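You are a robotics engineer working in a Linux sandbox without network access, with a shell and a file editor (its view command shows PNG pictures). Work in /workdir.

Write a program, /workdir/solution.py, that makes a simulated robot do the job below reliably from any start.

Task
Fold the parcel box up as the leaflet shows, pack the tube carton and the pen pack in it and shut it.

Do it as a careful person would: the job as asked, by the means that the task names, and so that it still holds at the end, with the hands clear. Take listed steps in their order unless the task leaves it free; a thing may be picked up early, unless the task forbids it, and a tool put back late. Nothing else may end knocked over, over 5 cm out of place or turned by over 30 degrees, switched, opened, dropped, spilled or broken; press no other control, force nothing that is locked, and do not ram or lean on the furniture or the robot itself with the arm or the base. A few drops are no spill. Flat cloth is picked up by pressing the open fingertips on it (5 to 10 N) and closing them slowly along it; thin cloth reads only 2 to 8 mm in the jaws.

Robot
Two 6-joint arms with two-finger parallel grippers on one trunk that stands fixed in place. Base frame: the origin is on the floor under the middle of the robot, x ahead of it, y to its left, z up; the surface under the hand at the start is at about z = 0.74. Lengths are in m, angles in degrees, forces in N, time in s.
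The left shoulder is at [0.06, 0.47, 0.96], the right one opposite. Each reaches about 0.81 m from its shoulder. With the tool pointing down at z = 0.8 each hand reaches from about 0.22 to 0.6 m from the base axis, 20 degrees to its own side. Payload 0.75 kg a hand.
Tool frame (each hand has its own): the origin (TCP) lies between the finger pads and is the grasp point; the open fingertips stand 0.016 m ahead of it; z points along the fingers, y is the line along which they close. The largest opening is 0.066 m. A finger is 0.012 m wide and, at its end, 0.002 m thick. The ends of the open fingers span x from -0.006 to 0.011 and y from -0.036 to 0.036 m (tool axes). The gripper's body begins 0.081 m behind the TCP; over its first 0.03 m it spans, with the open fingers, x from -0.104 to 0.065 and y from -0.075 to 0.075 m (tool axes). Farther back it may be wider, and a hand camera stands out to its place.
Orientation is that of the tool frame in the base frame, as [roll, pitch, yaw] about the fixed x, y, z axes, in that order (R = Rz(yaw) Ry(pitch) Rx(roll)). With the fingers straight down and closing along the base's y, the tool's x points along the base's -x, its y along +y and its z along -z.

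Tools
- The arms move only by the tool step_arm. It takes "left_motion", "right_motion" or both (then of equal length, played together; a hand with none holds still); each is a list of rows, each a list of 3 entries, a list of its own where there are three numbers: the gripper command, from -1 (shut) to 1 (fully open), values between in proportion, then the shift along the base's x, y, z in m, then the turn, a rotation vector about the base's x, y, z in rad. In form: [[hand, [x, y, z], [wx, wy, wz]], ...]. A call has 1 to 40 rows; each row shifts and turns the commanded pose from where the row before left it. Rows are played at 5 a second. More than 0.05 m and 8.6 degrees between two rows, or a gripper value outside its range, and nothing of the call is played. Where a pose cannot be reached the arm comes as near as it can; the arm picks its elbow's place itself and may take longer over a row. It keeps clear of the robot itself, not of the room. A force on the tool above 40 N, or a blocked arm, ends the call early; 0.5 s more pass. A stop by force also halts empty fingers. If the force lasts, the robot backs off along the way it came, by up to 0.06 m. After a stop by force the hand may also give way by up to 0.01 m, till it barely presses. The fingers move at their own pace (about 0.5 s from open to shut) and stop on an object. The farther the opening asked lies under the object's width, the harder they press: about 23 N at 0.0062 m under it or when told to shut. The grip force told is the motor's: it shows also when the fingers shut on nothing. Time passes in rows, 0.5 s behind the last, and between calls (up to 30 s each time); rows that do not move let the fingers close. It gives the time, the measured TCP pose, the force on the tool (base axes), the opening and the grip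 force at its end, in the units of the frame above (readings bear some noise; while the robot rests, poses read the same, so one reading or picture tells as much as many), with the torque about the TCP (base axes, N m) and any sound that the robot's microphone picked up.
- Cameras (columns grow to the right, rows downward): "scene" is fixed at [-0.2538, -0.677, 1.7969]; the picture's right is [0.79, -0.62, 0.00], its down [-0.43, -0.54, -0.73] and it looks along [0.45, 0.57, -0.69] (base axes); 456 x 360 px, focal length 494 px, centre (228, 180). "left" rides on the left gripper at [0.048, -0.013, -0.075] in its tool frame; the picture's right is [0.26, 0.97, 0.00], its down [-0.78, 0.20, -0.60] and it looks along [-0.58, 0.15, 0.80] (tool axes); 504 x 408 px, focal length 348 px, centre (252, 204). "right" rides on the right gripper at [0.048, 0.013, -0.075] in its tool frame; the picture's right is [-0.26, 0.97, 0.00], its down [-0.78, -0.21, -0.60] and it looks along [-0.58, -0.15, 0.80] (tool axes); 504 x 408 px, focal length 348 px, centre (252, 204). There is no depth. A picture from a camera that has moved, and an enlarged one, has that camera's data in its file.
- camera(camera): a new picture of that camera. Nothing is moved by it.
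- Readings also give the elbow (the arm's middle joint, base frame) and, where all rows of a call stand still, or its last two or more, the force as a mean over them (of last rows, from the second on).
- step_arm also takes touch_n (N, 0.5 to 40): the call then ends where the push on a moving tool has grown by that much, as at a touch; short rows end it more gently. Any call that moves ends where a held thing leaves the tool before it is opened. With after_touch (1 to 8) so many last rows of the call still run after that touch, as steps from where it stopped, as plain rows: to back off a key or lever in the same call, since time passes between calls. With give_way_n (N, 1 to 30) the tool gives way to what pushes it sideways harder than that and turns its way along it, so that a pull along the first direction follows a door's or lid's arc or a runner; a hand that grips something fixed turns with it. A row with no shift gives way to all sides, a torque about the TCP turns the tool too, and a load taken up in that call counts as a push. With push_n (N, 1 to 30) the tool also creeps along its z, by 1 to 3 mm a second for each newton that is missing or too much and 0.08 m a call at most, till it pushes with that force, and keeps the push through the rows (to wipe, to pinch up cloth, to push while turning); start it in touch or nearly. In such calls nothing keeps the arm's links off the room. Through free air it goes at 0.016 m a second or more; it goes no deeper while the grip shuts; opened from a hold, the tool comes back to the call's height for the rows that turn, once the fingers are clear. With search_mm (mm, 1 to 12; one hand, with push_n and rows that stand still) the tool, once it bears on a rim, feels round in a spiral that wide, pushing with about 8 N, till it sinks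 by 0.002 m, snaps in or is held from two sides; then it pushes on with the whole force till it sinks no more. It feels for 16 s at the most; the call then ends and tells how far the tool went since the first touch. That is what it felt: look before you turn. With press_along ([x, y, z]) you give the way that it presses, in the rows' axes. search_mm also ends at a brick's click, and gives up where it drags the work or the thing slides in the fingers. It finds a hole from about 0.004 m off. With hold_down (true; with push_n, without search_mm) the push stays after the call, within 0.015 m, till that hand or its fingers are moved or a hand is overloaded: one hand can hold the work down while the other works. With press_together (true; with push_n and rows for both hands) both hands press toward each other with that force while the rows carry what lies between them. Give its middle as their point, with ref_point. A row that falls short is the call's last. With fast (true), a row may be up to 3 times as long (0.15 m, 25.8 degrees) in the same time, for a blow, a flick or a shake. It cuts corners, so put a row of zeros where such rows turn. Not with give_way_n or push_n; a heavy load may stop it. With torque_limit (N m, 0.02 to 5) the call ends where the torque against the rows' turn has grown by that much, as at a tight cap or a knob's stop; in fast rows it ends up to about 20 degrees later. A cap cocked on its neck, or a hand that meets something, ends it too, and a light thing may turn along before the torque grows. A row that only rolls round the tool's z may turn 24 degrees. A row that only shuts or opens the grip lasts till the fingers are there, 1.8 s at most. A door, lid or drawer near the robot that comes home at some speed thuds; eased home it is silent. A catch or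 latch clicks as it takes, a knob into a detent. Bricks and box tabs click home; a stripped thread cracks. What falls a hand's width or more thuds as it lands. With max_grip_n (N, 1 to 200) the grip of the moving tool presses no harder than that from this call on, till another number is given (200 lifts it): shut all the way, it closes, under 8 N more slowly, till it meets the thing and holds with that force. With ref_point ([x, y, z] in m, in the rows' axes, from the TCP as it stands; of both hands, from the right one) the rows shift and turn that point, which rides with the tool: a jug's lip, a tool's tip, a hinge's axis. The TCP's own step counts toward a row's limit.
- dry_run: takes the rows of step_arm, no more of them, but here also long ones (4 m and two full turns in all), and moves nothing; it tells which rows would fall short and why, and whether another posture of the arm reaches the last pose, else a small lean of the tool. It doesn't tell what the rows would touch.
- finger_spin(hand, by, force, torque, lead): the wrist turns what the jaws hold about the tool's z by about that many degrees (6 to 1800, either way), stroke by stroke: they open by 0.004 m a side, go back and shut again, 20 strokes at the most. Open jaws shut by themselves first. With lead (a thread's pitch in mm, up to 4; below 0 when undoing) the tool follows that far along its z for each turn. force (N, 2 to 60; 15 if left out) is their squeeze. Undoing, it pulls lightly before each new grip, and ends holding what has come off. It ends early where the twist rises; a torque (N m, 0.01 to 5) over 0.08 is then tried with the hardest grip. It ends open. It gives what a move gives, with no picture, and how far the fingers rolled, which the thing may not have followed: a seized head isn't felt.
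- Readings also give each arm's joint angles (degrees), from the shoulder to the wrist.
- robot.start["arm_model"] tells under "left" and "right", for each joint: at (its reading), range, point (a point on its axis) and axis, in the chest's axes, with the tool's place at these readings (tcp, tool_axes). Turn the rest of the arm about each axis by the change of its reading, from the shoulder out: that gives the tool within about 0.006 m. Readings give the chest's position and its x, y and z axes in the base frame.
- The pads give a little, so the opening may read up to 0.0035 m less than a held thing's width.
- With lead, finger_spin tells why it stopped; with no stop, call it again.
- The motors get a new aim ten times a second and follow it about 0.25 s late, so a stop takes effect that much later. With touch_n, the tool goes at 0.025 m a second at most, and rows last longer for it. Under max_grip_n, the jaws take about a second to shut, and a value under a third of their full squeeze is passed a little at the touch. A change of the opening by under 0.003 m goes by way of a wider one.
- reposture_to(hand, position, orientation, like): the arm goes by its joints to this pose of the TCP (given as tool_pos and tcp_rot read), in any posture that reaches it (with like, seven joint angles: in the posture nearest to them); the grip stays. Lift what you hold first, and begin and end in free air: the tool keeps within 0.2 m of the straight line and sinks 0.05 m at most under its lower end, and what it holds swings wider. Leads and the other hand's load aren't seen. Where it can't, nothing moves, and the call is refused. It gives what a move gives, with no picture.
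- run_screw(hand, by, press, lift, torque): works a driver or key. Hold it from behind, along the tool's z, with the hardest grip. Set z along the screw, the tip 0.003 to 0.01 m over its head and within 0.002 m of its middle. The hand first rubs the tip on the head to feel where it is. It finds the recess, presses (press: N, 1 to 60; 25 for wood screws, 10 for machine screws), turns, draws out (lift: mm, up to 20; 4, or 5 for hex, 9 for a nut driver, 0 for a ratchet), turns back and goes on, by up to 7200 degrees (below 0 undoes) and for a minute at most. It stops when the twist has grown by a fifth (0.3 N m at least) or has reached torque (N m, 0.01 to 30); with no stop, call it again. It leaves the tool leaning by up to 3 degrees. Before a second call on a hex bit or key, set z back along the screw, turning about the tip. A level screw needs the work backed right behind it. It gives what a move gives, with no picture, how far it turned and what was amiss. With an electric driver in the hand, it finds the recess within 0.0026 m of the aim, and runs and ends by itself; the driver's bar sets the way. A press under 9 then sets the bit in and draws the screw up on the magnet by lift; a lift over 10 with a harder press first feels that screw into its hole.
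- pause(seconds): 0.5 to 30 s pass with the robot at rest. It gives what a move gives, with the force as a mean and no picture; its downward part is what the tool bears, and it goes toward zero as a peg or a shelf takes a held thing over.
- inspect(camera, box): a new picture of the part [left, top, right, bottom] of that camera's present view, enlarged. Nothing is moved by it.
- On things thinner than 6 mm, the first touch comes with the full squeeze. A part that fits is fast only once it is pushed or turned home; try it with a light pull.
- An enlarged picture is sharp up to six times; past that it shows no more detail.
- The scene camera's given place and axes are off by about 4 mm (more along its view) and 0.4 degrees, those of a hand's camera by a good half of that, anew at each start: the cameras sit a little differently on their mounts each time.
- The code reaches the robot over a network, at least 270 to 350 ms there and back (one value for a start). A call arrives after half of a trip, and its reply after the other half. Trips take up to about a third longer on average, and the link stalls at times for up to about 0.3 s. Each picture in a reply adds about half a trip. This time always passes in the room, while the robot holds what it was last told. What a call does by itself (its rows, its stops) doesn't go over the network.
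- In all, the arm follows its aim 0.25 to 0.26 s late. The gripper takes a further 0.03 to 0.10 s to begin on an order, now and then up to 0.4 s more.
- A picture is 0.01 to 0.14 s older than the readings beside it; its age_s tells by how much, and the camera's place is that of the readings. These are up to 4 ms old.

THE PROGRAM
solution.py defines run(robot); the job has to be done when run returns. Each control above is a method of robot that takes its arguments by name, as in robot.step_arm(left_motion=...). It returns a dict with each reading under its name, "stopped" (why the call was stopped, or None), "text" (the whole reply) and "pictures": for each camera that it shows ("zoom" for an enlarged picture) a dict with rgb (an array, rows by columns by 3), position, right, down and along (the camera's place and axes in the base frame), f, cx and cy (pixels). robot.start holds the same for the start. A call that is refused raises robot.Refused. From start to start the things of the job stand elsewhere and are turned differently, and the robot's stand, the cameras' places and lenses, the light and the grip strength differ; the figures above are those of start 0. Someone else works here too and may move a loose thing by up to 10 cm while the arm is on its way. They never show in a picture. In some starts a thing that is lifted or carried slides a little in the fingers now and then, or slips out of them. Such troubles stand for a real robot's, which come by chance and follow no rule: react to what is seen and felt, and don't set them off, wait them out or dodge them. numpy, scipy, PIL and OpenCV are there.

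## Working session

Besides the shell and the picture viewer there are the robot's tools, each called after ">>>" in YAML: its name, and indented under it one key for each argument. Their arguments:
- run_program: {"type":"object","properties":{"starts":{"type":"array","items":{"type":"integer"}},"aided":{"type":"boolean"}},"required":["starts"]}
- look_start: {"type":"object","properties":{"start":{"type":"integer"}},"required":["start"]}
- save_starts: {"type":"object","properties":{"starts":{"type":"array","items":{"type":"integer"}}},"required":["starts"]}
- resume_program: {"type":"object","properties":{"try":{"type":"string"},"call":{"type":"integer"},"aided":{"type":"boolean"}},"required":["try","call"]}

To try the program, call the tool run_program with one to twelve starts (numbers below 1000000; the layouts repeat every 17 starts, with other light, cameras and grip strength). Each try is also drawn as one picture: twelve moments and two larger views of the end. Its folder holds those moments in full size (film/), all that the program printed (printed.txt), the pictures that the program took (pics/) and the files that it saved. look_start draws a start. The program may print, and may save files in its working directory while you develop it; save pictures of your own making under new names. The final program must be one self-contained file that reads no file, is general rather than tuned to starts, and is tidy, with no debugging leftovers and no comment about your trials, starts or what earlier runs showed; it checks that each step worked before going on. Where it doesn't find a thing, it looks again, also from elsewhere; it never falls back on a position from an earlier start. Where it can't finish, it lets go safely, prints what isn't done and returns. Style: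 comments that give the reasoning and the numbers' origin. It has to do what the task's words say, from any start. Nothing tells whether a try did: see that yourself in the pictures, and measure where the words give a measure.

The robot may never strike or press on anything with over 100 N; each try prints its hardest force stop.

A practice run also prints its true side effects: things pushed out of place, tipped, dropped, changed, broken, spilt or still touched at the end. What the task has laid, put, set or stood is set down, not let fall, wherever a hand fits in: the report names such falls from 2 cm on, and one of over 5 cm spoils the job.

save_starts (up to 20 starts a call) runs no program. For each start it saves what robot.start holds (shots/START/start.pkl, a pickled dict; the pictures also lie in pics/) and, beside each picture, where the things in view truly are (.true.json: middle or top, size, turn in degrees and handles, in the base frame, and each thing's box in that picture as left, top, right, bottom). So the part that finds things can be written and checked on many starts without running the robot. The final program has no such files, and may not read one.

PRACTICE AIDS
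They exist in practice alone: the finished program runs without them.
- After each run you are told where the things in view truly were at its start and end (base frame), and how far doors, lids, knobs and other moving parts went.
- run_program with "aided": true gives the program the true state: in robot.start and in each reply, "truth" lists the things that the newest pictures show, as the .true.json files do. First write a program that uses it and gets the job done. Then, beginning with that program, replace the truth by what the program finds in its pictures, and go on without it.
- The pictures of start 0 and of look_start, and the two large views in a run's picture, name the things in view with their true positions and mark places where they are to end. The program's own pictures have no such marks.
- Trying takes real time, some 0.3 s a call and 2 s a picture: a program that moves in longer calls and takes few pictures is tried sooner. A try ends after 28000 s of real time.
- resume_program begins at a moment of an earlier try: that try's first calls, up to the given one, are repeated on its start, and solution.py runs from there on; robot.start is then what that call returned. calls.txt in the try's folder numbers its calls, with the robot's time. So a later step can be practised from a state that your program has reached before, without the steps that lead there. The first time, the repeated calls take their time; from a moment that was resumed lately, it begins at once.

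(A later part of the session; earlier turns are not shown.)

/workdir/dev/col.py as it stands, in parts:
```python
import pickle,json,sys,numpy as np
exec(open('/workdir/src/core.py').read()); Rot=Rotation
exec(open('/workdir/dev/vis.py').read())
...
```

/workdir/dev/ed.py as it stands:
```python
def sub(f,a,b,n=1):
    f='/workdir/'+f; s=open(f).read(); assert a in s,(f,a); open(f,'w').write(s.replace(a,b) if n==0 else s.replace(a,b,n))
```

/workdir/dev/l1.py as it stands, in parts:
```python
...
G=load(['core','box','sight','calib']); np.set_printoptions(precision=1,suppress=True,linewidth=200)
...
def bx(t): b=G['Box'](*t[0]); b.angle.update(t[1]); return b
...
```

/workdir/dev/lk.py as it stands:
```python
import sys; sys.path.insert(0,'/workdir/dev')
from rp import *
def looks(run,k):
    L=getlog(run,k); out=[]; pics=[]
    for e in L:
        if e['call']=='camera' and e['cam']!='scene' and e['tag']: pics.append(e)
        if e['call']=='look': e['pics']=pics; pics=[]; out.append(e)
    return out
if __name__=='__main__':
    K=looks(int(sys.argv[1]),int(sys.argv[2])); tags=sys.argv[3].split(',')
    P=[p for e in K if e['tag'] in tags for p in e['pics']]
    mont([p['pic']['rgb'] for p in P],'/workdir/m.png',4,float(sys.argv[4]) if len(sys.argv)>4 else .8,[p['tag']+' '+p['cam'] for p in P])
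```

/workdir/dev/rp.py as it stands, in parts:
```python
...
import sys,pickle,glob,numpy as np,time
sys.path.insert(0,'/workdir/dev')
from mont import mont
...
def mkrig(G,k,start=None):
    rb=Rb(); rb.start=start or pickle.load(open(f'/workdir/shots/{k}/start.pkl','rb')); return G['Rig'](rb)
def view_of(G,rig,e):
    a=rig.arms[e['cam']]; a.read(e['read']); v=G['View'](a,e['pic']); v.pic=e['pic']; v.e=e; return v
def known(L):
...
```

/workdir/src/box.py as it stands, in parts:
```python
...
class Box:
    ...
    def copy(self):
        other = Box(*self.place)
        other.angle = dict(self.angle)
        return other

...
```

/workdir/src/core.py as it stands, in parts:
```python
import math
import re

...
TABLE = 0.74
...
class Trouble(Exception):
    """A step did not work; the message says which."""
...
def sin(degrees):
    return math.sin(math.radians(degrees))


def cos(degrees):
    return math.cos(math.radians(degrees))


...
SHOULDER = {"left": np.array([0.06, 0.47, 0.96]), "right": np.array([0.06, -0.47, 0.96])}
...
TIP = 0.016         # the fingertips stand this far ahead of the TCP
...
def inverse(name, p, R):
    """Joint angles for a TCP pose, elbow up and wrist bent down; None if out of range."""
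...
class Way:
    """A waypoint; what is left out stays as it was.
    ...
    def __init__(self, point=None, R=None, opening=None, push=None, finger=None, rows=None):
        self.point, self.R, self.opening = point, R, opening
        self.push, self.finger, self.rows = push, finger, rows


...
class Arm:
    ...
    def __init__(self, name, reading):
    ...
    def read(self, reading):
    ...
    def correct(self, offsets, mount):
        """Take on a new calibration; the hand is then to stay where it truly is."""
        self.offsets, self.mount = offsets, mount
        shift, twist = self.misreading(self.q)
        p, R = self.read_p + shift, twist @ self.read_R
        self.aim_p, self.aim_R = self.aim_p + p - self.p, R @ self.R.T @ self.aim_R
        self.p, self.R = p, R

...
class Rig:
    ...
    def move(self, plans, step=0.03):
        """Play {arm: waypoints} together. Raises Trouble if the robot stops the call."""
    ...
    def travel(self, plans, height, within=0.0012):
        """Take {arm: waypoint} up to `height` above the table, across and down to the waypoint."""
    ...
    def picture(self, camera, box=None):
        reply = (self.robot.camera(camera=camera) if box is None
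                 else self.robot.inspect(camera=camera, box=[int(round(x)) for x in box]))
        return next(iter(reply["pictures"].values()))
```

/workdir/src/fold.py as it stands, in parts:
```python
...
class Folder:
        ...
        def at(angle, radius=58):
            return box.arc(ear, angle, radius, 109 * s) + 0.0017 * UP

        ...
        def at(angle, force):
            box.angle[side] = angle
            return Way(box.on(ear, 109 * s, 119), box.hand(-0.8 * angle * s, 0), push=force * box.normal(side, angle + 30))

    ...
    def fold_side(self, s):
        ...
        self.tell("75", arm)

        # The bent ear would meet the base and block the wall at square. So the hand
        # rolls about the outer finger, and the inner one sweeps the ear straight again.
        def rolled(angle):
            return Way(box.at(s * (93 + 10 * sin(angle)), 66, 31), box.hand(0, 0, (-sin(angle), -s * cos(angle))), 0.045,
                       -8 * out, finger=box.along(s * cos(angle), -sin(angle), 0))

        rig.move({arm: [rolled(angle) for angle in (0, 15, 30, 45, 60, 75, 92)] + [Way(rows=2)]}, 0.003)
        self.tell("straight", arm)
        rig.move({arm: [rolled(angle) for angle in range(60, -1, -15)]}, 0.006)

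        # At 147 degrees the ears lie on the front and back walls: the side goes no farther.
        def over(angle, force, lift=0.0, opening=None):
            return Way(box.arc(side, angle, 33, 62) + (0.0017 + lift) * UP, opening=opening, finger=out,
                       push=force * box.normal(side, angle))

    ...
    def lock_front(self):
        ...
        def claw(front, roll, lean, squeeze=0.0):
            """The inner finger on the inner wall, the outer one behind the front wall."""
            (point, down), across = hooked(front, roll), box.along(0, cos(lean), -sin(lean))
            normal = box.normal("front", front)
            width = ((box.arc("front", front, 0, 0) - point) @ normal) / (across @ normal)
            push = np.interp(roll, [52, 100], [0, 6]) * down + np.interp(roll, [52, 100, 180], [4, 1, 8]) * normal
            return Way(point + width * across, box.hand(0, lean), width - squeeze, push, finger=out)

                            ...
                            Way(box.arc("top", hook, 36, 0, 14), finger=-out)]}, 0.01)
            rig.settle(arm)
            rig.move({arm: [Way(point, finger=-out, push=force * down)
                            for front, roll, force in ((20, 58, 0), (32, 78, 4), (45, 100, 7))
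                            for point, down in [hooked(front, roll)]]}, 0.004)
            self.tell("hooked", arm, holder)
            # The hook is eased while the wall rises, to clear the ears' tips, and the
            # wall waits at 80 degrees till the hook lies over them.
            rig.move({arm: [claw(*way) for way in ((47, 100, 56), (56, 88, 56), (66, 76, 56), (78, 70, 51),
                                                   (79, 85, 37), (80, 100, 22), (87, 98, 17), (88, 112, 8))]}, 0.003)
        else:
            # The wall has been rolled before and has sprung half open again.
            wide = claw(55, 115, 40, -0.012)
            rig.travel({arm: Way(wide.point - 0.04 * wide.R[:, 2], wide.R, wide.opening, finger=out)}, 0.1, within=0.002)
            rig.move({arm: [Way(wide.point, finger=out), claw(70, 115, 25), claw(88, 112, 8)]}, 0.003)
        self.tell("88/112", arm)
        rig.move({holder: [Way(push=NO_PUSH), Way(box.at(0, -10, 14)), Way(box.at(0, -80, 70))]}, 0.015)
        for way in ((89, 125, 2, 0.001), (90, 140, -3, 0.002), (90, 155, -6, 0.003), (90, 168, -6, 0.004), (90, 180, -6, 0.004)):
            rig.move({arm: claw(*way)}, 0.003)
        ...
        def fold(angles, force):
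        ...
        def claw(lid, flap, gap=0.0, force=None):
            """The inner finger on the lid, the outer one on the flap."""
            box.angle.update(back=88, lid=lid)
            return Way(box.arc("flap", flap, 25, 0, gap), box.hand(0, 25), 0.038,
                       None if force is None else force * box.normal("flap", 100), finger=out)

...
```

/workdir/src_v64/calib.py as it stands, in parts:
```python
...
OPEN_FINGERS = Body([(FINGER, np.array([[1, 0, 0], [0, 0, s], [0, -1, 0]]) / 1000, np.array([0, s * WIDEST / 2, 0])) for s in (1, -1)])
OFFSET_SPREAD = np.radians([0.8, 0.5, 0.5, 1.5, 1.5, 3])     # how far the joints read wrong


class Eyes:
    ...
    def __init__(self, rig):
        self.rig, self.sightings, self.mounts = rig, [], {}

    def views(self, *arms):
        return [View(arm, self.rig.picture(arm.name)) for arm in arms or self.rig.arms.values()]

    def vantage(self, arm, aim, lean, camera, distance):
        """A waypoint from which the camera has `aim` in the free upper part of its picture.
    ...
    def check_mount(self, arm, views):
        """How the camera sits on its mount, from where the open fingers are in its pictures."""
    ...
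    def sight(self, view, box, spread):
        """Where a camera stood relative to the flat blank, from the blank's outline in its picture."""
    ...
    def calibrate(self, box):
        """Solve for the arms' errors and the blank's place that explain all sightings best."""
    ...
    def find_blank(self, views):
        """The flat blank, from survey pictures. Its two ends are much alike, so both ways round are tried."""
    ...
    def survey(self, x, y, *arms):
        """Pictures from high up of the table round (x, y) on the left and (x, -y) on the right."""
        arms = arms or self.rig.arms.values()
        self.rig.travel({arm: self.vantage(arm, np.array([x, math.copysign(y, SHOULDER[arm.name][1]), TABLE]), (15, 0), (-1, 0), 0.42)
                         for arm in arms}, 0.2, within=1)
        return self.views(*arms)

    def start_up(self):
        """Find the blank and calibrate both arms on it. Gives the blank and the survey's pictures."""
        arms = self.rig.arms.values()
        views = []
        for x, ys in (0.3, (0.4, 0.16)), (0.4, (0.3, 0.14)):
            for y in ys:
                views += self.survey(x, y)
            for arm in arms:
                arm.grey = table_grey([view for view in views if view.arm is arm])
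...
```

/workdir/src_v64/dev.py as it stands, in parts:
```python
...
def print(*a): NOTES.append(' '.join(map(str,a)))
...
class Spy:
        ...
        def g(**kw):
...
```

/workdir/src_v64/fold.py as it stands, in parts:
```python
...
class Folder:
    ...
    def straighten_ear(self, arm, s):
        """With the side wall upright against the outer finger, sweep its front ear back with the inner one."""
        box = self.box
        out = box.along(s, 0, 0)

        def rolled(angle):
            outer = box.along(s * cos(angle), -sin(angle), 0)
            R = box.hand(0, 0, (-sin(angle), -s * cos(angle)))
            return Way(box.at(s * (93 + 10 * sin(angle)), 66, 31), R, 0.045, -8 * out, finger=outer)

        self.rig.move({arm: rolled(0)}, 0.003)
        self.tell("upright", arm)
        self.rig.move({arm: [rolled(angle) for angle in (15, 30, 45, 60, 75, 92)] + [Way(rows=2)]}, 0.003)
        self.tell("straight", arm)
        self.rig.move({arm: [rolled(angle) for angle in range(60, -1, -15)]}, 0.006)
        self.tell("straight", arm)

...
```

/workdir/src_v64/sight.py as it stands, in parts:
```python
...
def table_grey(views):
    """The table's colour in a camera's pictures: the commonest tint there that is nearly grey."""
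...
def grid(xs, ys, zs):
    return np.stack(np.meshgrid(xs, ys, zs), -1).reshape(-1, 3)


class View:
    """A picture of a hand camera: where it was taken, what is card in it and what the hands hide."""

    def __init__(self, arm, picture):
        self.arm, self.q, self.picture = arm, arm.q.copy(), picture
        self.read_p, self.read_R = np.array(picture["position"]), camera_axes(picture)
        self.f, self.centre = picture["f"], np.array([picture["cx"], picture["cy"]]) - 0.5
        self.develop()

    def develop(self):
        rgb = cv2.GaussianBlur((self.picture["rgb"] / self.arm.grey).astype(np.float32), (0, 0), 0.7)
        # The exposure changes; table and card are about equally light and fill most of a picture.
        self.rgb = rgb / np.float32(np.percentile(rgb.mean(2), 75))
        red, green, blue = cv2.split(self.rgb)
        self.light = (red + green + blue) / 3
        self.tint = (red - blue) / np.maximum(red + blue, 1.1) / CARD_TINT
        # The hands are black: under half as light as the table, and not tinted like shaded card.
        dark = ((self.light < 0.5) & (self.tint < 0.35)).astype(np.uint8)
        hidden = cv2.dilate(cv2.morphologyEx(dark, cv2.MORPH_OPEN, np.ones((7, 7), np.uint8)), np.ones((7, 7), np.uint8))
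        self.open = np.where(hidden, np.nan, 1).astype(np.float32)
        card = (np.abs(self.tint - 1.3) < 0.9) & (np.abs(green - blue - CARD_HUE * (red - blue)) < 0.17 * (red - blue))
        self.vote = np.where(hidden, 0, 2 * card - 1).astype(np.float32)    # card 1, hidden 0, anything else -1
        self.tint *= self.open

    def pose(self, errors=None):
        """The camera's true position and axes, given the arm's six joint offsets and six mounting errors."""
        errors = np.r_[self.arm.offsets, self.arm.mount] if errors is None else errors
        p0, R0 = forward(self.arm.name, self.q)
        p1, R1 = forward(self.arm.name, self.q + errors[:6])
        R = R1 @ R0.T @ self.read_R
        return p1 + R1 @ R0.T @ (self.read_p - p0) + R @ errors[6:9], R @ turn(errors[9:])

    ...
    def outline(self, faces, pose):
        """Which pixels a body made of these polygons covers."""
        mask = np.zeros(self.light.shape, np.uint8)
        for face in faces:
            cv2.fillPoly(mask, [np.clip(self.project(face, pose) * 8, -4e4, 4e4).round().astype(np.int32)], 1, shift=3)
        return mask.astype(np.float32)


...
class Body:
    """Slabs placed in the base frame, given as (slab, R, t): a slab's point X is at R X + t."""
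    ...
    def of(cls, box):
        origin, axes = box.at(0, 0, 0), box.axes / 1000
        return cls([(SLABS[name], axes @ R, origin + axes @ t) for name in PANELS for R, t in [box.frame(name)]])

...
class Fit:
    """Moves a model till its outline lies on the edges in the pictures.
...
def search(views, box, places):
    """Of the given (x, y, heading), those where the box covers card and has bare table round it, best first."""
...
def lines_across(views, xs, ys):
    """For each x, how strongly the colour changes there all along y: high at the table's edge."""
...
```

```bash
cd /workdir; python3 - <<'E'
import sys; sys.path.insert(0,'/workdir/dev')
from ed import sub
sub('src/fold.py','''            rig.move({arm: [claw(*way) for way in ((47, 100, 56), (56, 88, 56), (66, 76, 56), (78, 70, 51),
                                                   (79, 85, 37), (80, 100, 22), (87, 98, 17), (88, 112, 8))]}, 0.003)
''','''            for way in ((47, 100, 56), (56, 88, 56), (66, 76, 56), (78, 70, 51), (79, 85, 37), (80, 100, 22), (87, 98, 17), (88, 112, 8)):
                rig.move({arm: claw(*way)}, 0.003)
''')
sub('src/fold.py','''        rig.move({arm: [rolled(angle) for angle in (0, 15, 30, 45, 60, 75, 92)] + [Way(rows=2)]}, 0.003)''','''        rig.move({arm: rolled(0)}, 0.003)
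        rig.move({arm: [rolled(angle) for angle in (15, 30, 45, 60, 75, 92)] + [Way(rows=2)]}, 0.003)''')
s=open('/workdir/src/calib.py').read()
i=s.index('    def start_up(self):')
s=s[:i]+'''    def find_edge(self, views):
        """The table's near edge: the farthest line that runs all across the pictures."""
        xs = np.arange(0.12, 0.36, 0.0025)
        strength = lines_across(views, xs, np.arange(-0.45, 0.45, 0.005))
        self.edge = xs[strength > 0.3].max(initial=0.17) - 0.005

    def overview(self):
        """Find the flat blank from high up. Gives it and the pictures."""
        views = []
        for x, ys in (0.3, (0.4, 0.16)), (0.4, (0.3, 0.14)):
            for y in ys:
                views += self.survey(x, y)
            for arm in self.rig.arms.values():
                arm.grey = table_grey([view for view in views if view.arm is arm])
            for view in views:
                view.develop(self.edge)
            self.find_edge(views)
            for view in views:
                view.develop(self.edge)
            box = self.find_blank(views)
            if self.sightings:
                return box, views
        raise Trouble("the flat blank is not in sight")

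    def start_up(self):
        """Find the blank and calibrate both arms on it. Gives the blank and the survey's pictures."""
        arms = self.rig.arms.values()
        for _ in range(3):
            box, views = self.overview()
            for arm in arms:
                self.check_mount(arm, views)
            misses = self.calibrate(box)
            # Leans and rolls like those of the work, so that each joint's offset shows.
            for lean, camera, distance, reach in (((20, 10), (-1, 0), 0.24, 190), ((0, 0), (0, 1), 0.2, 160), ((-20, 0), (0, 1), 0.2, 160),
                                                  ((0, 45), (0, 1), 0.33, 160), ((20, 30), (1, 1), 0.33, 160),
                                                  ((0, 45), (0, -1), 0.26, 160), ((0, 45), (-1, 0), 0.22, 200)):
                plans = {}
                for arm in arms:
                    aim = box.at(0, np.sign(SHOULDER[arm.name][1]) * box.flip * reach - 65, 0)
                    way = self.vantage(arm, aim, lean, camera, distance)
                    way.point[0] = np.clip(way.point[0], 0.27, 0.47)    # between the robot's platform and the leaflet
                    if inverse(arm.name, way.point - TIP * way.R[:, 2], way.R) is not None:
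                        plans[arm] = way
                if plans:
                    self.rig.travel(plans, 0.1, within=1)
                    fits = [self.sight(view, box, (0.008, 0.025)) for view in self.views(*plans)]
                    self.sightings += [fit for fit in fits if fit.matched > 25 and fit.share > 0.7]
                    misses = self.calibrate(box)
            print("calibration", len(misses), np.round(misses, 1), [np.degrees(arm.offsets).round(1) for arm in arms])  # dev
            # Sightings that are missing or disagree mean that the blank was moved meanwhile.
            if len(misses) >= 13 and misses.max() < 4:
                return box, views
            for arm in arms:
                arm.correct(np.zeros(6), arm.mount)
        raise Trouble("the arms could not be calibrated on the blank")

    def fit_box(self, views, box, chains):
        """Fit the box's place and its angles to the pictures.

        `chains` are the panels, each group hinged one to the next, that have just been
        folded. A fold that failed is too far off for its edges to be matched, so these
        are first tried at all angles for where they cover the most card.
        """
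        poses, tints = [view.pose() for view in views], [view.tint for view in views]

        def refine(box, spreads):
            def moved(x):
                other = box.copy()
                other.place = box.place + x[:3]
                other.angle.update({name: box.angle[name] + change for name, change in zip(spreads, x[3:])})
                return other

            fit = Fit(views, tints, lambda x: (Body.of(moved(x)), poses), np.r_[0.008, 0.008, 0.04, list(spreads.values())])
            fit.box, fit.doubts = moved(fit.x), dict(zip(spreads, fit.doubt[3:]))
            return fit

        def cover(chain, angles):
            box.angle.update(zip(chain, angles))
            faces = list(Body.of(box).faces())
            return sum((view.outline(faces, pose) * view.vote).sum() for view, pose in zip(views, poses))

        box = refine(box, {}).box
        spreads = {name: 3 for name, angle in box.angle.items() if abs(angle) > 1}
        for chain in chains:
            meant = tuple(box.angle[name] for name in chain)
            tried = itertools.product(np.linspace(0, 100, 9 if len(chain) < 3 else 5), repeat=len(chain))
            best = max([meant, *tried], key=lambda angles: cover(chain, angles) + 150 * (angles == meant))
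            box.angle.update(zip(chain, best))
            spreads.update(dict.fromkeys(chain, 10))
        return refine(box, spreads)

    def locate(self, views, box, chains, reach=0.13):
        """The best fit of the box to the pictures: where it was, or else anywhere within `reach` and 40 degrees."""
        fit = self.fit_box(views, box, chains)
        if fit.share < SURE:
            moved, steps = box.copy(), np.arange(-reach, reach + 0.001, 0.01)
            moved.place = search(views, box, box.place + grid(steps, steps, np.radians(np.arange(-40, 41, 5))))[0]
            fit = max(fit, self.fit_box(views, moved, chains), key=lambda fit: fit.matched)
        return fit
'''
open('/workdir/src/calib.py','w').write(s)
sub('src/calib.py','''        self.rig, self.sightings, self.mounts = rig, [], {}
''','''        self.rig, self.sightings, self.mounts = rig, [], {}
        self.edge = 0.0     # x of the table's near edge
''')
sub('src/calib.py','View(arm, self.rig.picture(arm.name))','View(arm, self.rig.picture(arm.name), self.edge)')
sub('src/calib.py','''how far the joints read wrong
''','''how far the joints read wrong
SURE = 0.85         # the share of a model's outline that lies on edges when the model is right
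''')
sub('src/core.py','import math\n','import itertools\nimport math\n')
sub('src/sight.py','def __init__(self, arm, picture):','def __init__(self, arm, picture, edge):')
sub('src/sight.py','        self.develop()\n','        self.develop(edge)\n')
sub('src/sight.py','def develop(self):','def develop(self, edge):')
sub('src/sight.py','''        self.tint *= self.open
''','''        self.tint *= self.open
        # The floor may have the card's colour: beyond the table's edge, that counts for nothing.
        p, R = self.pose()
        rows, columns = np.indices(card.shape)
        rays = np.dstack([(np.dstack([columns, rows]) - self.centre) / self.f, np.ones(card.shape)]) @ R.T
        self.vote[card & ((edge - p[0]) * -rays[..., 2] > (p[2] - TABLE) * rays[..., 0])] = 0
''')
sub('dev/rp.py',"v=G['View'](a,e['pic'])","v=G['View'](a,e['pic'],getattr(rig,'edge',0))")
E
cat > dev/l2.py <<'E'
from l1 import *
EDGE={1:.2575,10:.17,13:.2575,16:.205}
P={'near side':[('near side','near front ear'),('near back ear',)],'far side':[('far side','far front ear'),('far back ear',)],'front ears':[('near front ear',),('far front ear',)],'back ears':[('near back ear',),('far back ear',)],'hook':[('top',)],'locked':[('front','top','inner')],'back bent':[('back',)],'near wing':[('near wing',)],'far wing':[('far wing',)],'flap':[('flap',)],'back up':[('back','lid')],'shut':[('back','lid')]}
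M={'near side':{'near side':87,'near front ear':-5},'far side':{'far side':87,'far front ear':-5},'near wing':{'near wing':98},'far wing':{'far wing':98},'shut':dict(back=88,lid=93,flap=85)}
mode=sys.argv[2] if len(sys.argv)>2 else 'ok'
rng=np.random.default_rng(0)
for k in eval(sys.argv[1]):
    rig=mkrig(G,k); rig.edge=EDGE[k]; print('start',k); E=G['Eyes'](rig)
    for e in looks(64,k):
        if e['tag'] in('propped','flat','dragged'): continue
        t=bx(e['true']); g=bx(e['guess']); ch=P.get(e['tag'],[]); ps=sum(ch,()); out=[]
        g.angle.update(M.get(e['tag'],{}))
        if mode=='bad':
            for p in ps: g.angle[p]=max(t.angle[p]-50,0) if t.angle[p]>20 else 40
        if mode=='moved': a=rng.uniform(0,7); g.place=g.place+[.09*np.cos(a),.09*np.sin(a),rng.uniform(-.4,.4)]
        for idx in (0,1),None:
            t0=time.time(); f=E.locate(views(rig,e,idx),g,ch)
            worst=max((abs(f.box.angle[p]-t.angle[p]),p) for p in t.angle if p not in ps)
            out.append(f"{(f.box.place-t.place)*[1e3,1e3,57.3]} {[round(f.box.angle[p]) for p in ps]} ±{np.array([f.doubts[p] for p in ps])} {f.matched} {f.share:.2f} {worst[0]:.0f}{''.join(w[0] for w in worst[1].split())} {time.time()-t0:.1f}s")
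        print(f"{e['tag']:11s}",[round(t.angle[p]) for p in ps],' | '.join(out))
E
cd dev; (python3 l2.py "[1,10]" > /tmp/o1 2>&1 &  python3 l2.py "[13,16]" > /tmp/o2 2>&1; wait); cat /tmp/o1 /tmp/o2
```

```text
start 1
near side   [89, -5, -19] [-0.4 -0.1  0.2] [86, -4, 2] ±[0.8 2.  2. ] 352 0.92 0t 0.6s | [-0.8  0.1  0.2] [86, -5, 2] ±[0.7 0.8 1.9] 588 0.94 0t 1.0s
far side    [82, -5, -1] [-0.6 -0.4  0.3] [81, -7, 0] ±[1.  1.2 1.3] 352 0.94 1nbe 0.6s | [-0.5 -0.2  0.2] [82, -7, 0] ±[0.7 0.8 1. ] 560 0.94 1nbe 1.0s
front ears  [83, 82] [-0.2  0.3 -0.2] [85, 85] ±[9.6 8.4] 382 0.95 3ns 0.3s | [-1.   0.7  0. ] [85, 86] ±[10.   4.4] 575 0.95 2ns 0.4s
back ears   [82, 81] [ 0.5 -0.4  0.4] [85, 85] ±[10.   9.6] 317 0.97 2ns 0.3s | [-0.5  0.1  0.6] [85, 85] ±[10.   9.6] 542 0.94 2ns 0.5s
hook        [53] [ 0.1 -0.8  0. ] [48] ±[4.1] 172 0.96 2f 0.2s | [ 0.1 -0.8  0. ] [48] ±[4.1] 172 0.96 2f 0.3s
locked      [89, 80, 99] [-0.9 -0.1  0.1] [90, 90, 90] ±[ 1.1  9.9 10. ] 400 0.98 7ffe 0.7s | [-1.7 -0.2  0.2] [90, 91, 90] ±[ 0.9  9.9 10. ] 541 0.95 7nfe 1.3s
back bent   [8] [-0.8  1.5 -0.3] [8] ±[0.2] 369 0.96 1f 0.3s | [-0.9  1.  -0.3] [8] ±[0.2] 514 0.96 1f 0.4s
near wing   [18] [ 0.1  1.6 -0.1] [4] ±[6.9] 338 0.88 1ns 0.3s | [-0.4  0.9  0. ] [6] ±[5.9] 566 0.92 1f 0.4s
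far wing    [102] [-0.6  1.5 -0.4] [100] ±[1.2] 373 0.99 1ns 0.3s | [-1.   0.6 -0.2] [100] ±[0.9] 549 0.96 1ns 0.4s
flap        [64] [0.  0.9 0.3] [71] ±[7.2] 350 0.93 2fw 0.3s | [-0.5  0.2  0.6] [62] ±[1.1] 494 0.93 1fw 0.4s
slid        [] [-0.2  0.3 -0.1] [] ±[] 403 0.98 1ns 0.2s | [-0.6  0.2 -0.1] [] ±[] 598 0.98 1f 0.3s
back up     [38, 8] [-0.8 -0.2  0.4] [36, 11] ±[1.6 2. ] 386 0.91 3fbe 0.6s | [-1.  -0.   0.4] [35, 12] ±[1.2 1.5] 578 0.94 3fbe 1.0s
packed      [] [-0.5  0.1  0.4] [] ±[] 403 0.91 2fw 0.2s | [-0.8  0.1  0.4] [] ±[] 664 0.94 1ns 0.4s
shut        [51, 45] [ 0.  -0.   0.6] [54, 43] ±[1.4 1.3] 242 0.80 20f 1.4s | [-0.  -0.   0.5] [54, 43] ±[1.  0.9] 356 0.84 20f 2.5s
start 10
near side   [88, -5, -16] [-0.  -1.  -0.1] [86, -5, 3] ±[0.6 1.6 1.8] 341 0.96 0t 0.6s | [-0.2 -1.  -0.1] [86, -4, 3] ±[0.6 0.9 1.8] 590 0.97 0t 1.0s
far side    [81, -6, -1] [-0.2 -1.1 -0.1] [80, -6, -2] ±[0.8 1.1 1.3] 370 1.00 2ns 0.6s | [-0.3 -1.3 -0.1] [80, -7, -2] ±[0.6 0.8 1. ] 597 1.00 2ns 1.1s
front ears  [83, 83] [-0.3 -1.7 -0.4] [85, 85] ±[9.6 8.3] 353 0.99 2ns 0.3s | [-0.5 -1.6 -0.3] [85, 86] ±[9.5 4.1] 584 0.99 2ns 0.5s
back ears   [82, 82] [-0.5 -0.5 -0.2] [85, 85] ±[9.9 9.9] 356 0.99 2ns 0.3s | [-0.7 -0.5 -0.1] [85, 86] ±[10.   9.4] 583 0.99 2ns 0.5s
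hook        [51] [-1.2 -1.8 -0.1] [47] ±[3.2] 167 0.99 2f 0.2s | [-1.2 -1.8 -0.1] [47] ±[3.2] 167 0.99 2f 0.2s
locked      [90, 76, 102] [-0.7 -1.7 -0.3] [90, 91, 90] ±[ 1.1  9.9 10. ] 394 1.00 7ffe 0.8s | [-0.7 -1.8 -0.3] [90, 91, 90] ±[ 0.7  9.8 10. ] 619 0.99 6nfe 1.4s
back bent   [8] [-0.2 -1.4  0.3] [8] ±[0.2] 414 0.98 2t 0.3s | [-0.3 -1.4  0.4] [8] ±[0.2] 612 0.98 2t 0.4s
near wing   [77] [ 0.3 -1.5  0.5] [73] ±[1.6] 443 0.98 2ns 0.3s | [ 0.3 -1.5  0.4] [73] ±[1.4] 634 0.98 2ns 0.4s
start 13
near side   [87, -5, -13] [-0.1  0.3 -0.2] [85, -5, 0] ±[0.8 1.6 9.4] 328 0.96 0f 0.6s | [-0.3 -0.1 -0.2] [85, -4, 2] ±[0.9 1.2 2.3] 541 0.97 0f 1.0s
far side    [82, -8, -1] [-0.4 -0.3 -0.4] [81, -9, -1] ±[0.8 1.1 1.2] 335 0.99 1ns 0.6s | [-0.6 -0.5 -0.3] [81, -10, -1] ±[0.6 0.8 1. ] 543 0.98 1ns 1.0s
front ears  [83, 83] [ 0.6 -0.2  0. ] [85, 86] ±[9.9 7.3] 315 0.96 2ns 0.3s | [ 0.1 -0.1  0.1] [85, 87] ±[10.   4.3] 538 0.97 1ns 0.4s
back ears   [82, 82] [ 0.2 -0.1 -0.9] [85, 86] ±[10.   9.6] 331 0.96 2ns 0.3s | [-0.3 -0.1 -0.7] [85, 86] ±[10.   9.5] 537 0.96 1ns 0.4s
hook        [53] [ 0.5 -1.2 -0.6] [49] ±[3.6] 163 0.97 2f 0.2s | [ 0.5 -1.2 -0.6] [49] ±[3.6] 163 0.97 2f 0.2s
locked      [89, 80, 99] [-0.8 -0.5 -0.2] [89, 90, 90] ±[ 1.1  9.9 10. ] 370 0.98 7ffe 0.7s | [-0.8 -0.2 -0.2] [90, 91, 90] ±[ 0.9  9.8 10. ] 532 0.97 6ffe 1.3s
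back bent   [8] [ 0.2 -0.5 -0.3] [8] ±[0.2] 345 0.98 2fs 0.3s | [ 0.2 -0.4 -0.3] [8] ±[0.2] 546 0.99 1f 0.4s
near wing   [11] [ 0.4 -0.3 -0.8] [5] ±[4.7] 368 0.96 2ns 0.3s | [ 0.3 -0.4 -0.8] [4] ±[4.8] 559 0.96 2ns 0.4s
far wing    [102] [ 0.3 -0.5 -0.9] [100] ±[1.2] 374 0.99 2ns 0.2s | [ 0.3 -0.3 -0.8] [100] ±[0.9] 537 0.99 2ns 0.4s
flap        [66] [ 0.9 -0.3 -0. ] [70] ±[7.1] 376 0.99 2ns 0.3s | [ 0.8 -0.5  0. ] [65] ±[0.9] 556 0.98 2ns 0.4s
slid        [] [ 0.6 -1.4 -0.5] [] ±[] 364 0.95 2ns 0.2s | [ 0.5 -1.5 -0.4] [] ±[] 555 0.95 2ns 0.3s
back up     [38, 8] [ 0.7 -1.6 -0. ] [37, 10] ±[1.6 2.1] 369 0.90 3nbe 0.6s | [-0.1 -1.4  0.1] [37, 10] ±[1.2 1.6] 589 0.94 3nbe 1.0s
packed      [] [ 0.3 -1.6 -0. ] [] ±[] 381 0.92 2ns 0.2s | [ 0.3 -1.4 -0. ] [] ±[] 571 0.95 2ns 0.4s
shut        [51, 45] [ 0.5 -0.7 -0.6] [53, 43] ±[1.  0.9] 285 0.87 18f 0.6s | [ 0.1 -0.7 -0.6] [52, 45] ±[0.8 0.8] 383 0.89 18f 1.0s
start 16
near side   [88, -5, -17] [-1.  -0.7  0.6] [86, -4, 2] ±[0.6 1.4 1.6] 352 0.97 0t 0.6s | [-0.8 -0.3  0.6] [86, -4, 2] ±[0.6 1.4 1.5] 539 0.97 0t 1.1s
far side    [83, -8, 0] [-0.3 -1.1  0. ] [82, -9, -1] ±[0.8 1.2 1.3] 366 0.99 2ns 0.6s | [-0.4 -0.8 -0.1] [82, -9, -2] ±[0.6 1.  1.1] 570 0.99 2ns 1.1s
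front ears  [83, 83] [-0.4 -1.5  0.4] [85, 87] ±[9.8 7.5] 365 0.97 2ns 0.3s | [-0.3 -1.1  0.4] [85, 86] ±[9.7 3.8] 556 0.99 2ns 0.5s
back ears   [83, 82] [-0.9 -0.8  0.3] [85, 85] ±[9.9 9.9] 334 0.97 2ns 0.3s | [-0.9 -0.3  0.2] [85, 86] ±[9.9 9.8] 551 0.99 2ns 0.5s
hook        [53] [-0.6 -0.2 -0.2] [51] ±[8.8] 152 0.99 2f 0.3s | [-0.6 -0.2 -0.2] [51] ±[8.8] 152 0.99 2f 0.3s
locked      [90, 79, 100] [-1.9 -0.2 -0.2] [90, 91, 90] ±[ 1.1  9.9 10. ] 400 0.99 7nfe 0.8s | [-1.8 -0.3 -0.1] [90, 91, 90] ±[ 0.8  9.8 10. ] 583 0.98 6ffe 1.3s
back bent   [8] [-0.1  0.2  0.1] [8] ±[0.2] 415 0.99 1f 0.3s | [-0.  -0.   0.1] [8] ±[0.2] 619 0.99 1f 0.4s
near wing   [78] [-0.4  0.1 -0.3] [75] ±[1.3] 411 0.99 2ns 0.3s | [-0.5 -0.2 -0.3] [75] ±[1.2] 616 0.99 2ns 0.5s
far wing    [102] [-0.1  0.6  0.7] [100] ±[1.2] 392 0.97 1ns 0.3s | [0.  0.2 0.7] [100] ±[0.9] 607 0.99 1ns 0.4s
flap        [68] [-0.9 -0.3 -0.1] [71] ±[8.] 417 0.98 2fw 0.3s | [-0.6 -0.3 -0.2] [66] ±[0.9] 616 0.99 2nw 0.4s
slid        [] [-1.4  0.4  0.2] [] ±[] 415 0.97 2fw 0.2s | [-1.4  0.2  0.2] [] ±[] 583 0.98 2nw 0.3s
back up     [39, 7] [-1.   0.4  0.7] [34, 13] ±[2.1 2.7] 407 0.96 2nbe 0.6s | [-1.1  0.2  0.7] [36, 10] ±[1.1 1.5] 558 0.97 2nbe 1.0s
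packed      [] [-0.8  0.3  0.8] [] ±[] 343 0.96 2ns 0.3s | [-0.8  0.1  0.8] [] ±[] 544 0.96 2ns 0.4s
```

```bash
cd /workdir/dev; (python3 l2.py "[1,16]" bad > /tmp/o1 2>&1 &  python3 l2.py "[13,16]" moved > /tmp/o2 2>&1; wait); cut -c1-190 /tmp/o1 /tmp/o2
```

```text
start 1
near side   [89, -5, -19] [-0.5 -0.2  0.2] [86, -4, 2] ±[0.8 1.7 2. ] 359 0.93 0t 0.5s | [-0.8  0.1  0.2] [86, -4, 2] ±[0.7 1.4 1.9] 577 0.94 0t 1.0s
far side    [82, -5, -1] [-0.8 -0.4  0.3] [80, -7, 11] ±[1.1 1.2 8. ] 352 0.91 1nbe 0.6s | [-0.5 -0.2  0.2] [82, -6, 0] ±[0.7 0.9 1.1] 589 0.95 1nbe 1.0s
front ears  [83, 82] [-0.   0.  -0.1] [35, 77] ±[4.9 8.5] 373 0.93 2ns 0.3s | [-1.   0.7  0. ] [35, 86] ±[4.7 4.3] 573 0.93 2ns 0.5s
back ears   [82, 81] [ 0.3 -0.1  0.4] [33, 35] ±[10.   4.2] 329 0.97 2ns 0.3s | [-0.5  0.1  0.6] [32, 76] ±[9.9 9.6] 543 0.94 2ns 0.5s
hook        [53] [ 0.1 -0.8  0. ] [48] ±[4.1] 172 0.96 2f 0.3s | [ 0.1 -0.8  0. ] [48] ±[4.1] 172 0.96 2f 0.3s
locked      [89, 80, 99] [-1.8  0.1  0.3] [100, 4, 54] ±[1.2 7.6 6.8] 381 0.94 7ffe 0.8s | [-1.8 -0.1  0.3] [100, -1, 100] ±[1.3 9.  9.7] 563 0.94 7nfe 1.4s
back bent   [8] [-0.7  1.5 -0.4] [8] ±[0.2] 373 0.97 1f 0.3s | [-1.   1.  -0.3] [8] ±[0.2] 513 0.96 1f 0.5s
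near wing   [18] [ 0.1  1.6 -0.1] [4] ±[6.9] 331 0.89 1ns 0.3s | [-0.3  0.9  0. ] [6] ±[5.9] 571 0.92 1f 0.5s
far wing    [102] [-0.6  1.5 -0.4] [100] ±[1.2] 369 0.99 1ns 0.3s | [-1.   0.6 -0.2] [100] ±[0.9] 548 0.96 1ns 0.5s
flap        [64] [-0.   0.9  0.3] [39] ±[5.9] 371 0.95 1fw 0.3s | [-0.8  0.2  0.7] [63] ±[1.2] 471 0.93 1fw 0.4s
slid        [] [-0.2  0.3 -0.1] [] ±[] 403 0.98 1ns 0.2s | [-0.6  0.2 -0.1] [] ±[] 598 0.98 1f 0.3s
back up     [38, 8] [-0.9 -0.1  0.4] [36, 11] ±[1.5 2. ] 404 0.90 3fbe 1.5s | [-1.  -0.   0.4] [35, 12] ±[1.2 1.5] 602 0.94 3fbe 1.1s
packed      [] [-0.5  0.1  0.4] [] ±[] 403 0.91 2fw 0.3s | [-0.8  0.1  0.4] [] ±[] 664 0.94 1ns 0.4s
shut        [51, 45] [ 0.  -0.   0.6] [54, 43] ±[1.4 1.3] 245 0.80 20f 1.6s | [-0.  -0.   0.5] [54, 43] ±[1.  0.9] 354 0.84 20f 2.6s
start 16
near side   [88, -5, -17] [-1.1 -0.8  0.6] [86, -4, 40] ±[ 0.6  1.5 10. ] 350 0.95 0t 0.6s | [-0.9 -0.3  0.6] [86, 4, 40] ±[ 0.6  0.7 10. ] 528 0.93 0t 1.1s
far side    [83, -8, 0] [-0.6 -1.1 -0. ] [82, -9, -1] ±[0.9 1.2 1.3] 361 0.99 2ns 0.8s | [-0.4 -0.8 -0.1] [82, -9, -2] ±[0.6 0.9 1.1] 573 0.98 2ns 1.1s
front ears  [83, 83] [-0.4 -1.5  0.3] [36, 88] ±[4.6 7.3] 364 0.97 2ns 0.3s | [-0.3 -1.1  0.4] [35, 86] ±[5.  4.1] 559 0.99 2ns 0.5s
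back ears   [83, 82] [-0.8 -0.5  0.2] [33, 36] ±[10.   2.8] 334 0.98 2ns 0.3s | [-0.9 -0.3  0.2] [33, 88] ±[10.   9.8] 551 0.99 2ns 0.5s
hook        [53] [-0.6 -0.2 -0.2] [3] ±[10.] 153 0.99 2f 0.3s | [-0.6 -0.2 -0.2] [3] ±[10.] 153 0.99 2f 0.3s
locked      [90, 79, 100] [-1.9 -0.3 -0.2] [100, -1, 100] ±[1.4 9.4 9.8] 390 0.95 7nfe 0.7s | [-1.9 -0.3 -0.2] [100, 1, 76] ±[1.3 8.2 7.8] 567 0.93 6ffe 1.3s
back bent   [8] [0.  0.2 0.1] [8] ±[0.2] 421 0.99 1ns 0.3s | [-0.  -0.   0.1] [8] ±[0.2] 619 0.99 1f 0.4s
near wing   [78] [-0.4  0.1 -0.3] [75] ±[1.3] 403 0.99 2ns 0.2s | [-0.5 -0.2 -0.3] [75] ±[1.2] 617 0.99 2ns 0.4s
far wing    [102] [-0.1  0.6  0.7] [100] ±[1.2] 391 0.97 1ns 0.2s | [0.  0.2 0.7] [100] ±[0.9] 621 0.99 1ns 0.4s
flap        [68] [-0.8 -0.3 -0.1] [35] ±[7.1] 406 0.98 2ns 0.2s | [-0.6 -0.3 -0.2] [66] ±[0.9] 610 0.99 2nw 0.4s
slid        [] [-1.4  0.4  0.2] [] ±[] 415 0.97 2fw 0.2s | [-1.4  0.2  0.2] [] ±[] 583 0.98 2nw 0.3s
back up     [39, 7] [-1.   0.3  0.7] [35, 12] ±[2.  2.6] 416 0.96 2nbe 0.5s | [-1.1  0.2  0.7] [36, 10] ±[1.1 1.5] 558 0.97 2nbe 0.9s
packed      [] [-0.8  0.3  0.8] [] ±[] 343 0.96 2ns 0.2s | [-0.8  0.1  0.8] [] ±[] 544 0.96 2ns 0.3s
start 13
near side   [87, -5, -13] [-0.1  0.3 -0.2] [85, -5, 0] ±[0.8 1.6 9.4] 331 0.96 0f 1.4s | [-0.3 -0.1 -0.2] [85, -4, 2] ±[0.9 1.5 2.3] 540 0.97 0f 2.4s
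far side    [82, -8, -1] [-0.5 -0.3 -0.4] [81, -9, -1] ±[0.8 1.1 1.2] 332 0.99 1ns 1.5s | [-0.6 -0.5 -0.3] [81, -10, -1] ±[0.6 0.8 1. ] 543 0.98 1ns 2.7s
front ears  [83, 83] [ 0.7 -0.2 -0. ] [85, 86] ±[9.9 7.3] 314 0.96 2ns 1.0s | [ 0.1 -0.1  0.1] [85, 87] ±[10.   4.3] 538 0.97 1ns 1.6s
back ears   [82, 82] [ 0.2 -0.1 -0.9] [85, 86] ±[10.   9.6] 331 0.96 2ns 1.2s | [-0.3 -0.1 -0.7] [85, 86] ±[10.   9.5] 538 0.96 1ns 1.6s
hook        [53] [ 0.5 -1.2 -0.6] [49] ±[3.6] 163 0.97 2f 0.9s | [ 0.5 -1.2 -0.6] [49] ±[3.6] 163 0.97 2f 0.9s
locked      [89, 80, 99] [-0.6 -0.5 -0.3] [89, 91, 90] ±[ 1.1  9.9 10. ] 362 0.98 7nfe 1.9s | [-0.8 -0.2 -0.2] [90, 91, 90] ±[ 0.9  9.8 10. ] 532 0.97 6ffe 3.5s
back bent   [8] [ 0.4 -0.5 -0.4] [8] ±[0.2] 351 0.98 1f 0.9s | [ 0.1 -0.4 -0.3] [8] ±[0.2] 554 0.99 1f 1.4s
near wing   [11] [ 0.4 -0.3 -0.8] [5] ±[4.7] 368 0.96 2ns 0.9s | [ 0.3 -0.4 -0.8] [4] ±[4.8] 559 0.96 2ns 1.5s
far wing    [102] [ 0.2 -0.5 -0.9] [99] ±[1.2] 374 0.99 2ns 0.9s | [ 0.3 -0.3 -0.8] [100] ±[0.9] 537 0.99 2ns 1.3s
flap        [66] [ 0.9 -0.3 -0. ] [70] ±[7.2] 374 0.99 2fw 0.8s | [ 0.8 -0.5  0. ] [65] ±[0.9] 558 0.98 2ns 1.4s
slid        [] [ 0.6 -1.4 -0.5] [] ±[] 362 0.95 2ns 0.8s | [ 0.5 -1.5 -0.4] [] ±[] 553 0.95 2ns 1.2s
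back up     [38, 8] [ 0.7 -1.6 -0. ] [37, 10] ±[1.6 2.1] 376 0.91 3nbe 1.3s | [-0.1 -1.4  0.1] [37, 10] ±[1.3 1.6] 584 0.94 3nbe 2.3s
packed      [] [ 0.3 -1.6 -0. ] [] ±[] 379 0.92 2ns 0.7s | [ 0.3 -1.4 -0. ] [] ±[] 565 0.95 2ns 1.2s
shut        [51, 45] [ 3.4 -0.8 -0.3] [64, 33] ±[2.3 2.2] 236 0.69 16f 1.3s | [ 0.1 -0.7 -0.6] [52, 45] ±[0.8 0.8] 383 0.89 18f 2.4s
start 16
near side   [88, -5, -17] [-1.  -0.7  0.6] [86, -4, 2] ±[0.6 1.4 1.6] 352 0.97 0t 1.4s | [-0.8 -0.3  0.6] [86, -4, 2] ±[0.6 1.4 1.5] 538 0.97 0t 2.5s
far side    [83, -8, 0] [-0.6 -1.1 -0. ] [82, -9, -1] ±[0.9 1.2 1.3] 361 0.99 2ns 1.5s | [-0.4 -0.8 -0.1] [82, -9, -2] ±[0.6 1.  1.1] 576 0.99 2ns 2.5s
front ears  [83, 83] [-0.4 -1.5  0.4] [85, 87] ±[9.8 7.5] 365 0.97 2ns 0.8s | [-0.3 -1.1  0.4] [85, 86] ±[9.7 3.8] 556 0.99 2ns 1.5s
back ears   [83, 82] [-0.9 -0.8  0.2] [85, 85] ±[9.9 9.9] 338 0.97 2ns 0.8s | [-0.9 -0.3  0.2] [85, 86] ±[9.9 9.8] 551 0.99 2ns 1.5s
hook        [53] [-0.6  0.  -0.2] [38] ±[10.] 141 0.99 3f 0.8s | [-0.6  0.  -0.2] [38] ±[10.] 141 0.99 3f 0.7s
locked      [90, 79, 100] [-1.9 -0.2 -0.2] [90, 91, 90] ±[ 1.1  9.9 10. ] 400 0.99 7nfe 1.6s | [-1.8 -0.3 -0.1] [90, 91, 90] ±[ 0.8  9.8 10. ] 583 0.99 6ffe 3.0s
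back bent   [8] [0.  0.2 0.1] [8] ±[0.2] 418 0.98 1ns 0.8s | [-0.  -0.   0.1] [8] ±[0.2] 619 0.99 1f 1.3s
near wing   [78] [-0.4  0.1 -0.3] [75] ±[1.3] 404 0.98 2ns 0.8s | [-0.5 -0.2 -0.3] [75] ±[1.2] 612 0.99 2ns 1.4s
far wing    [102] [-0.   0.6  0.7] [100] ±[1.2] 392 0.97 1ns 0.8s | [0.  0.2 0.7] [100] ±[0.9] 607 0.99 1ns 1.3s
flap        [68] [-0.9 -0.3 -0.1] [71] ±[8.] 418 0.98 2fw 0.8s | [-0.6 -0.3 -0.2] [66] ±[0.9] 614 0.99 2nw 1.3s
slid        [] [-1.4  0.4  0.2] [] ±[] 416 0.97 2fw 0.7s | [-1.4  0.2  0.2] [] ±[] 586 0.98 2nw 1.2s
back up     [39, 7] [-0.9  0.3  0.7] [35, 12] ±[2.  2.6] 411 0.96 2nbe 1.4s | [-0.9  0.2  0.7] [36, 10] ±[1.2 1.5] 536 0.97 2nbe 2.5s
packed      [] [-0.8  0.3  0.8] [] ±[] 343 0.96 2ns 0.8s | [-0.8  0.1  0.8] [] ±[] 544 0.96 2ns 1.4s
```

```bash
cd /workdir/dev; python3 lk.py 64 16 "back ears,hook,locked" .9
```

```text
(no output)
```

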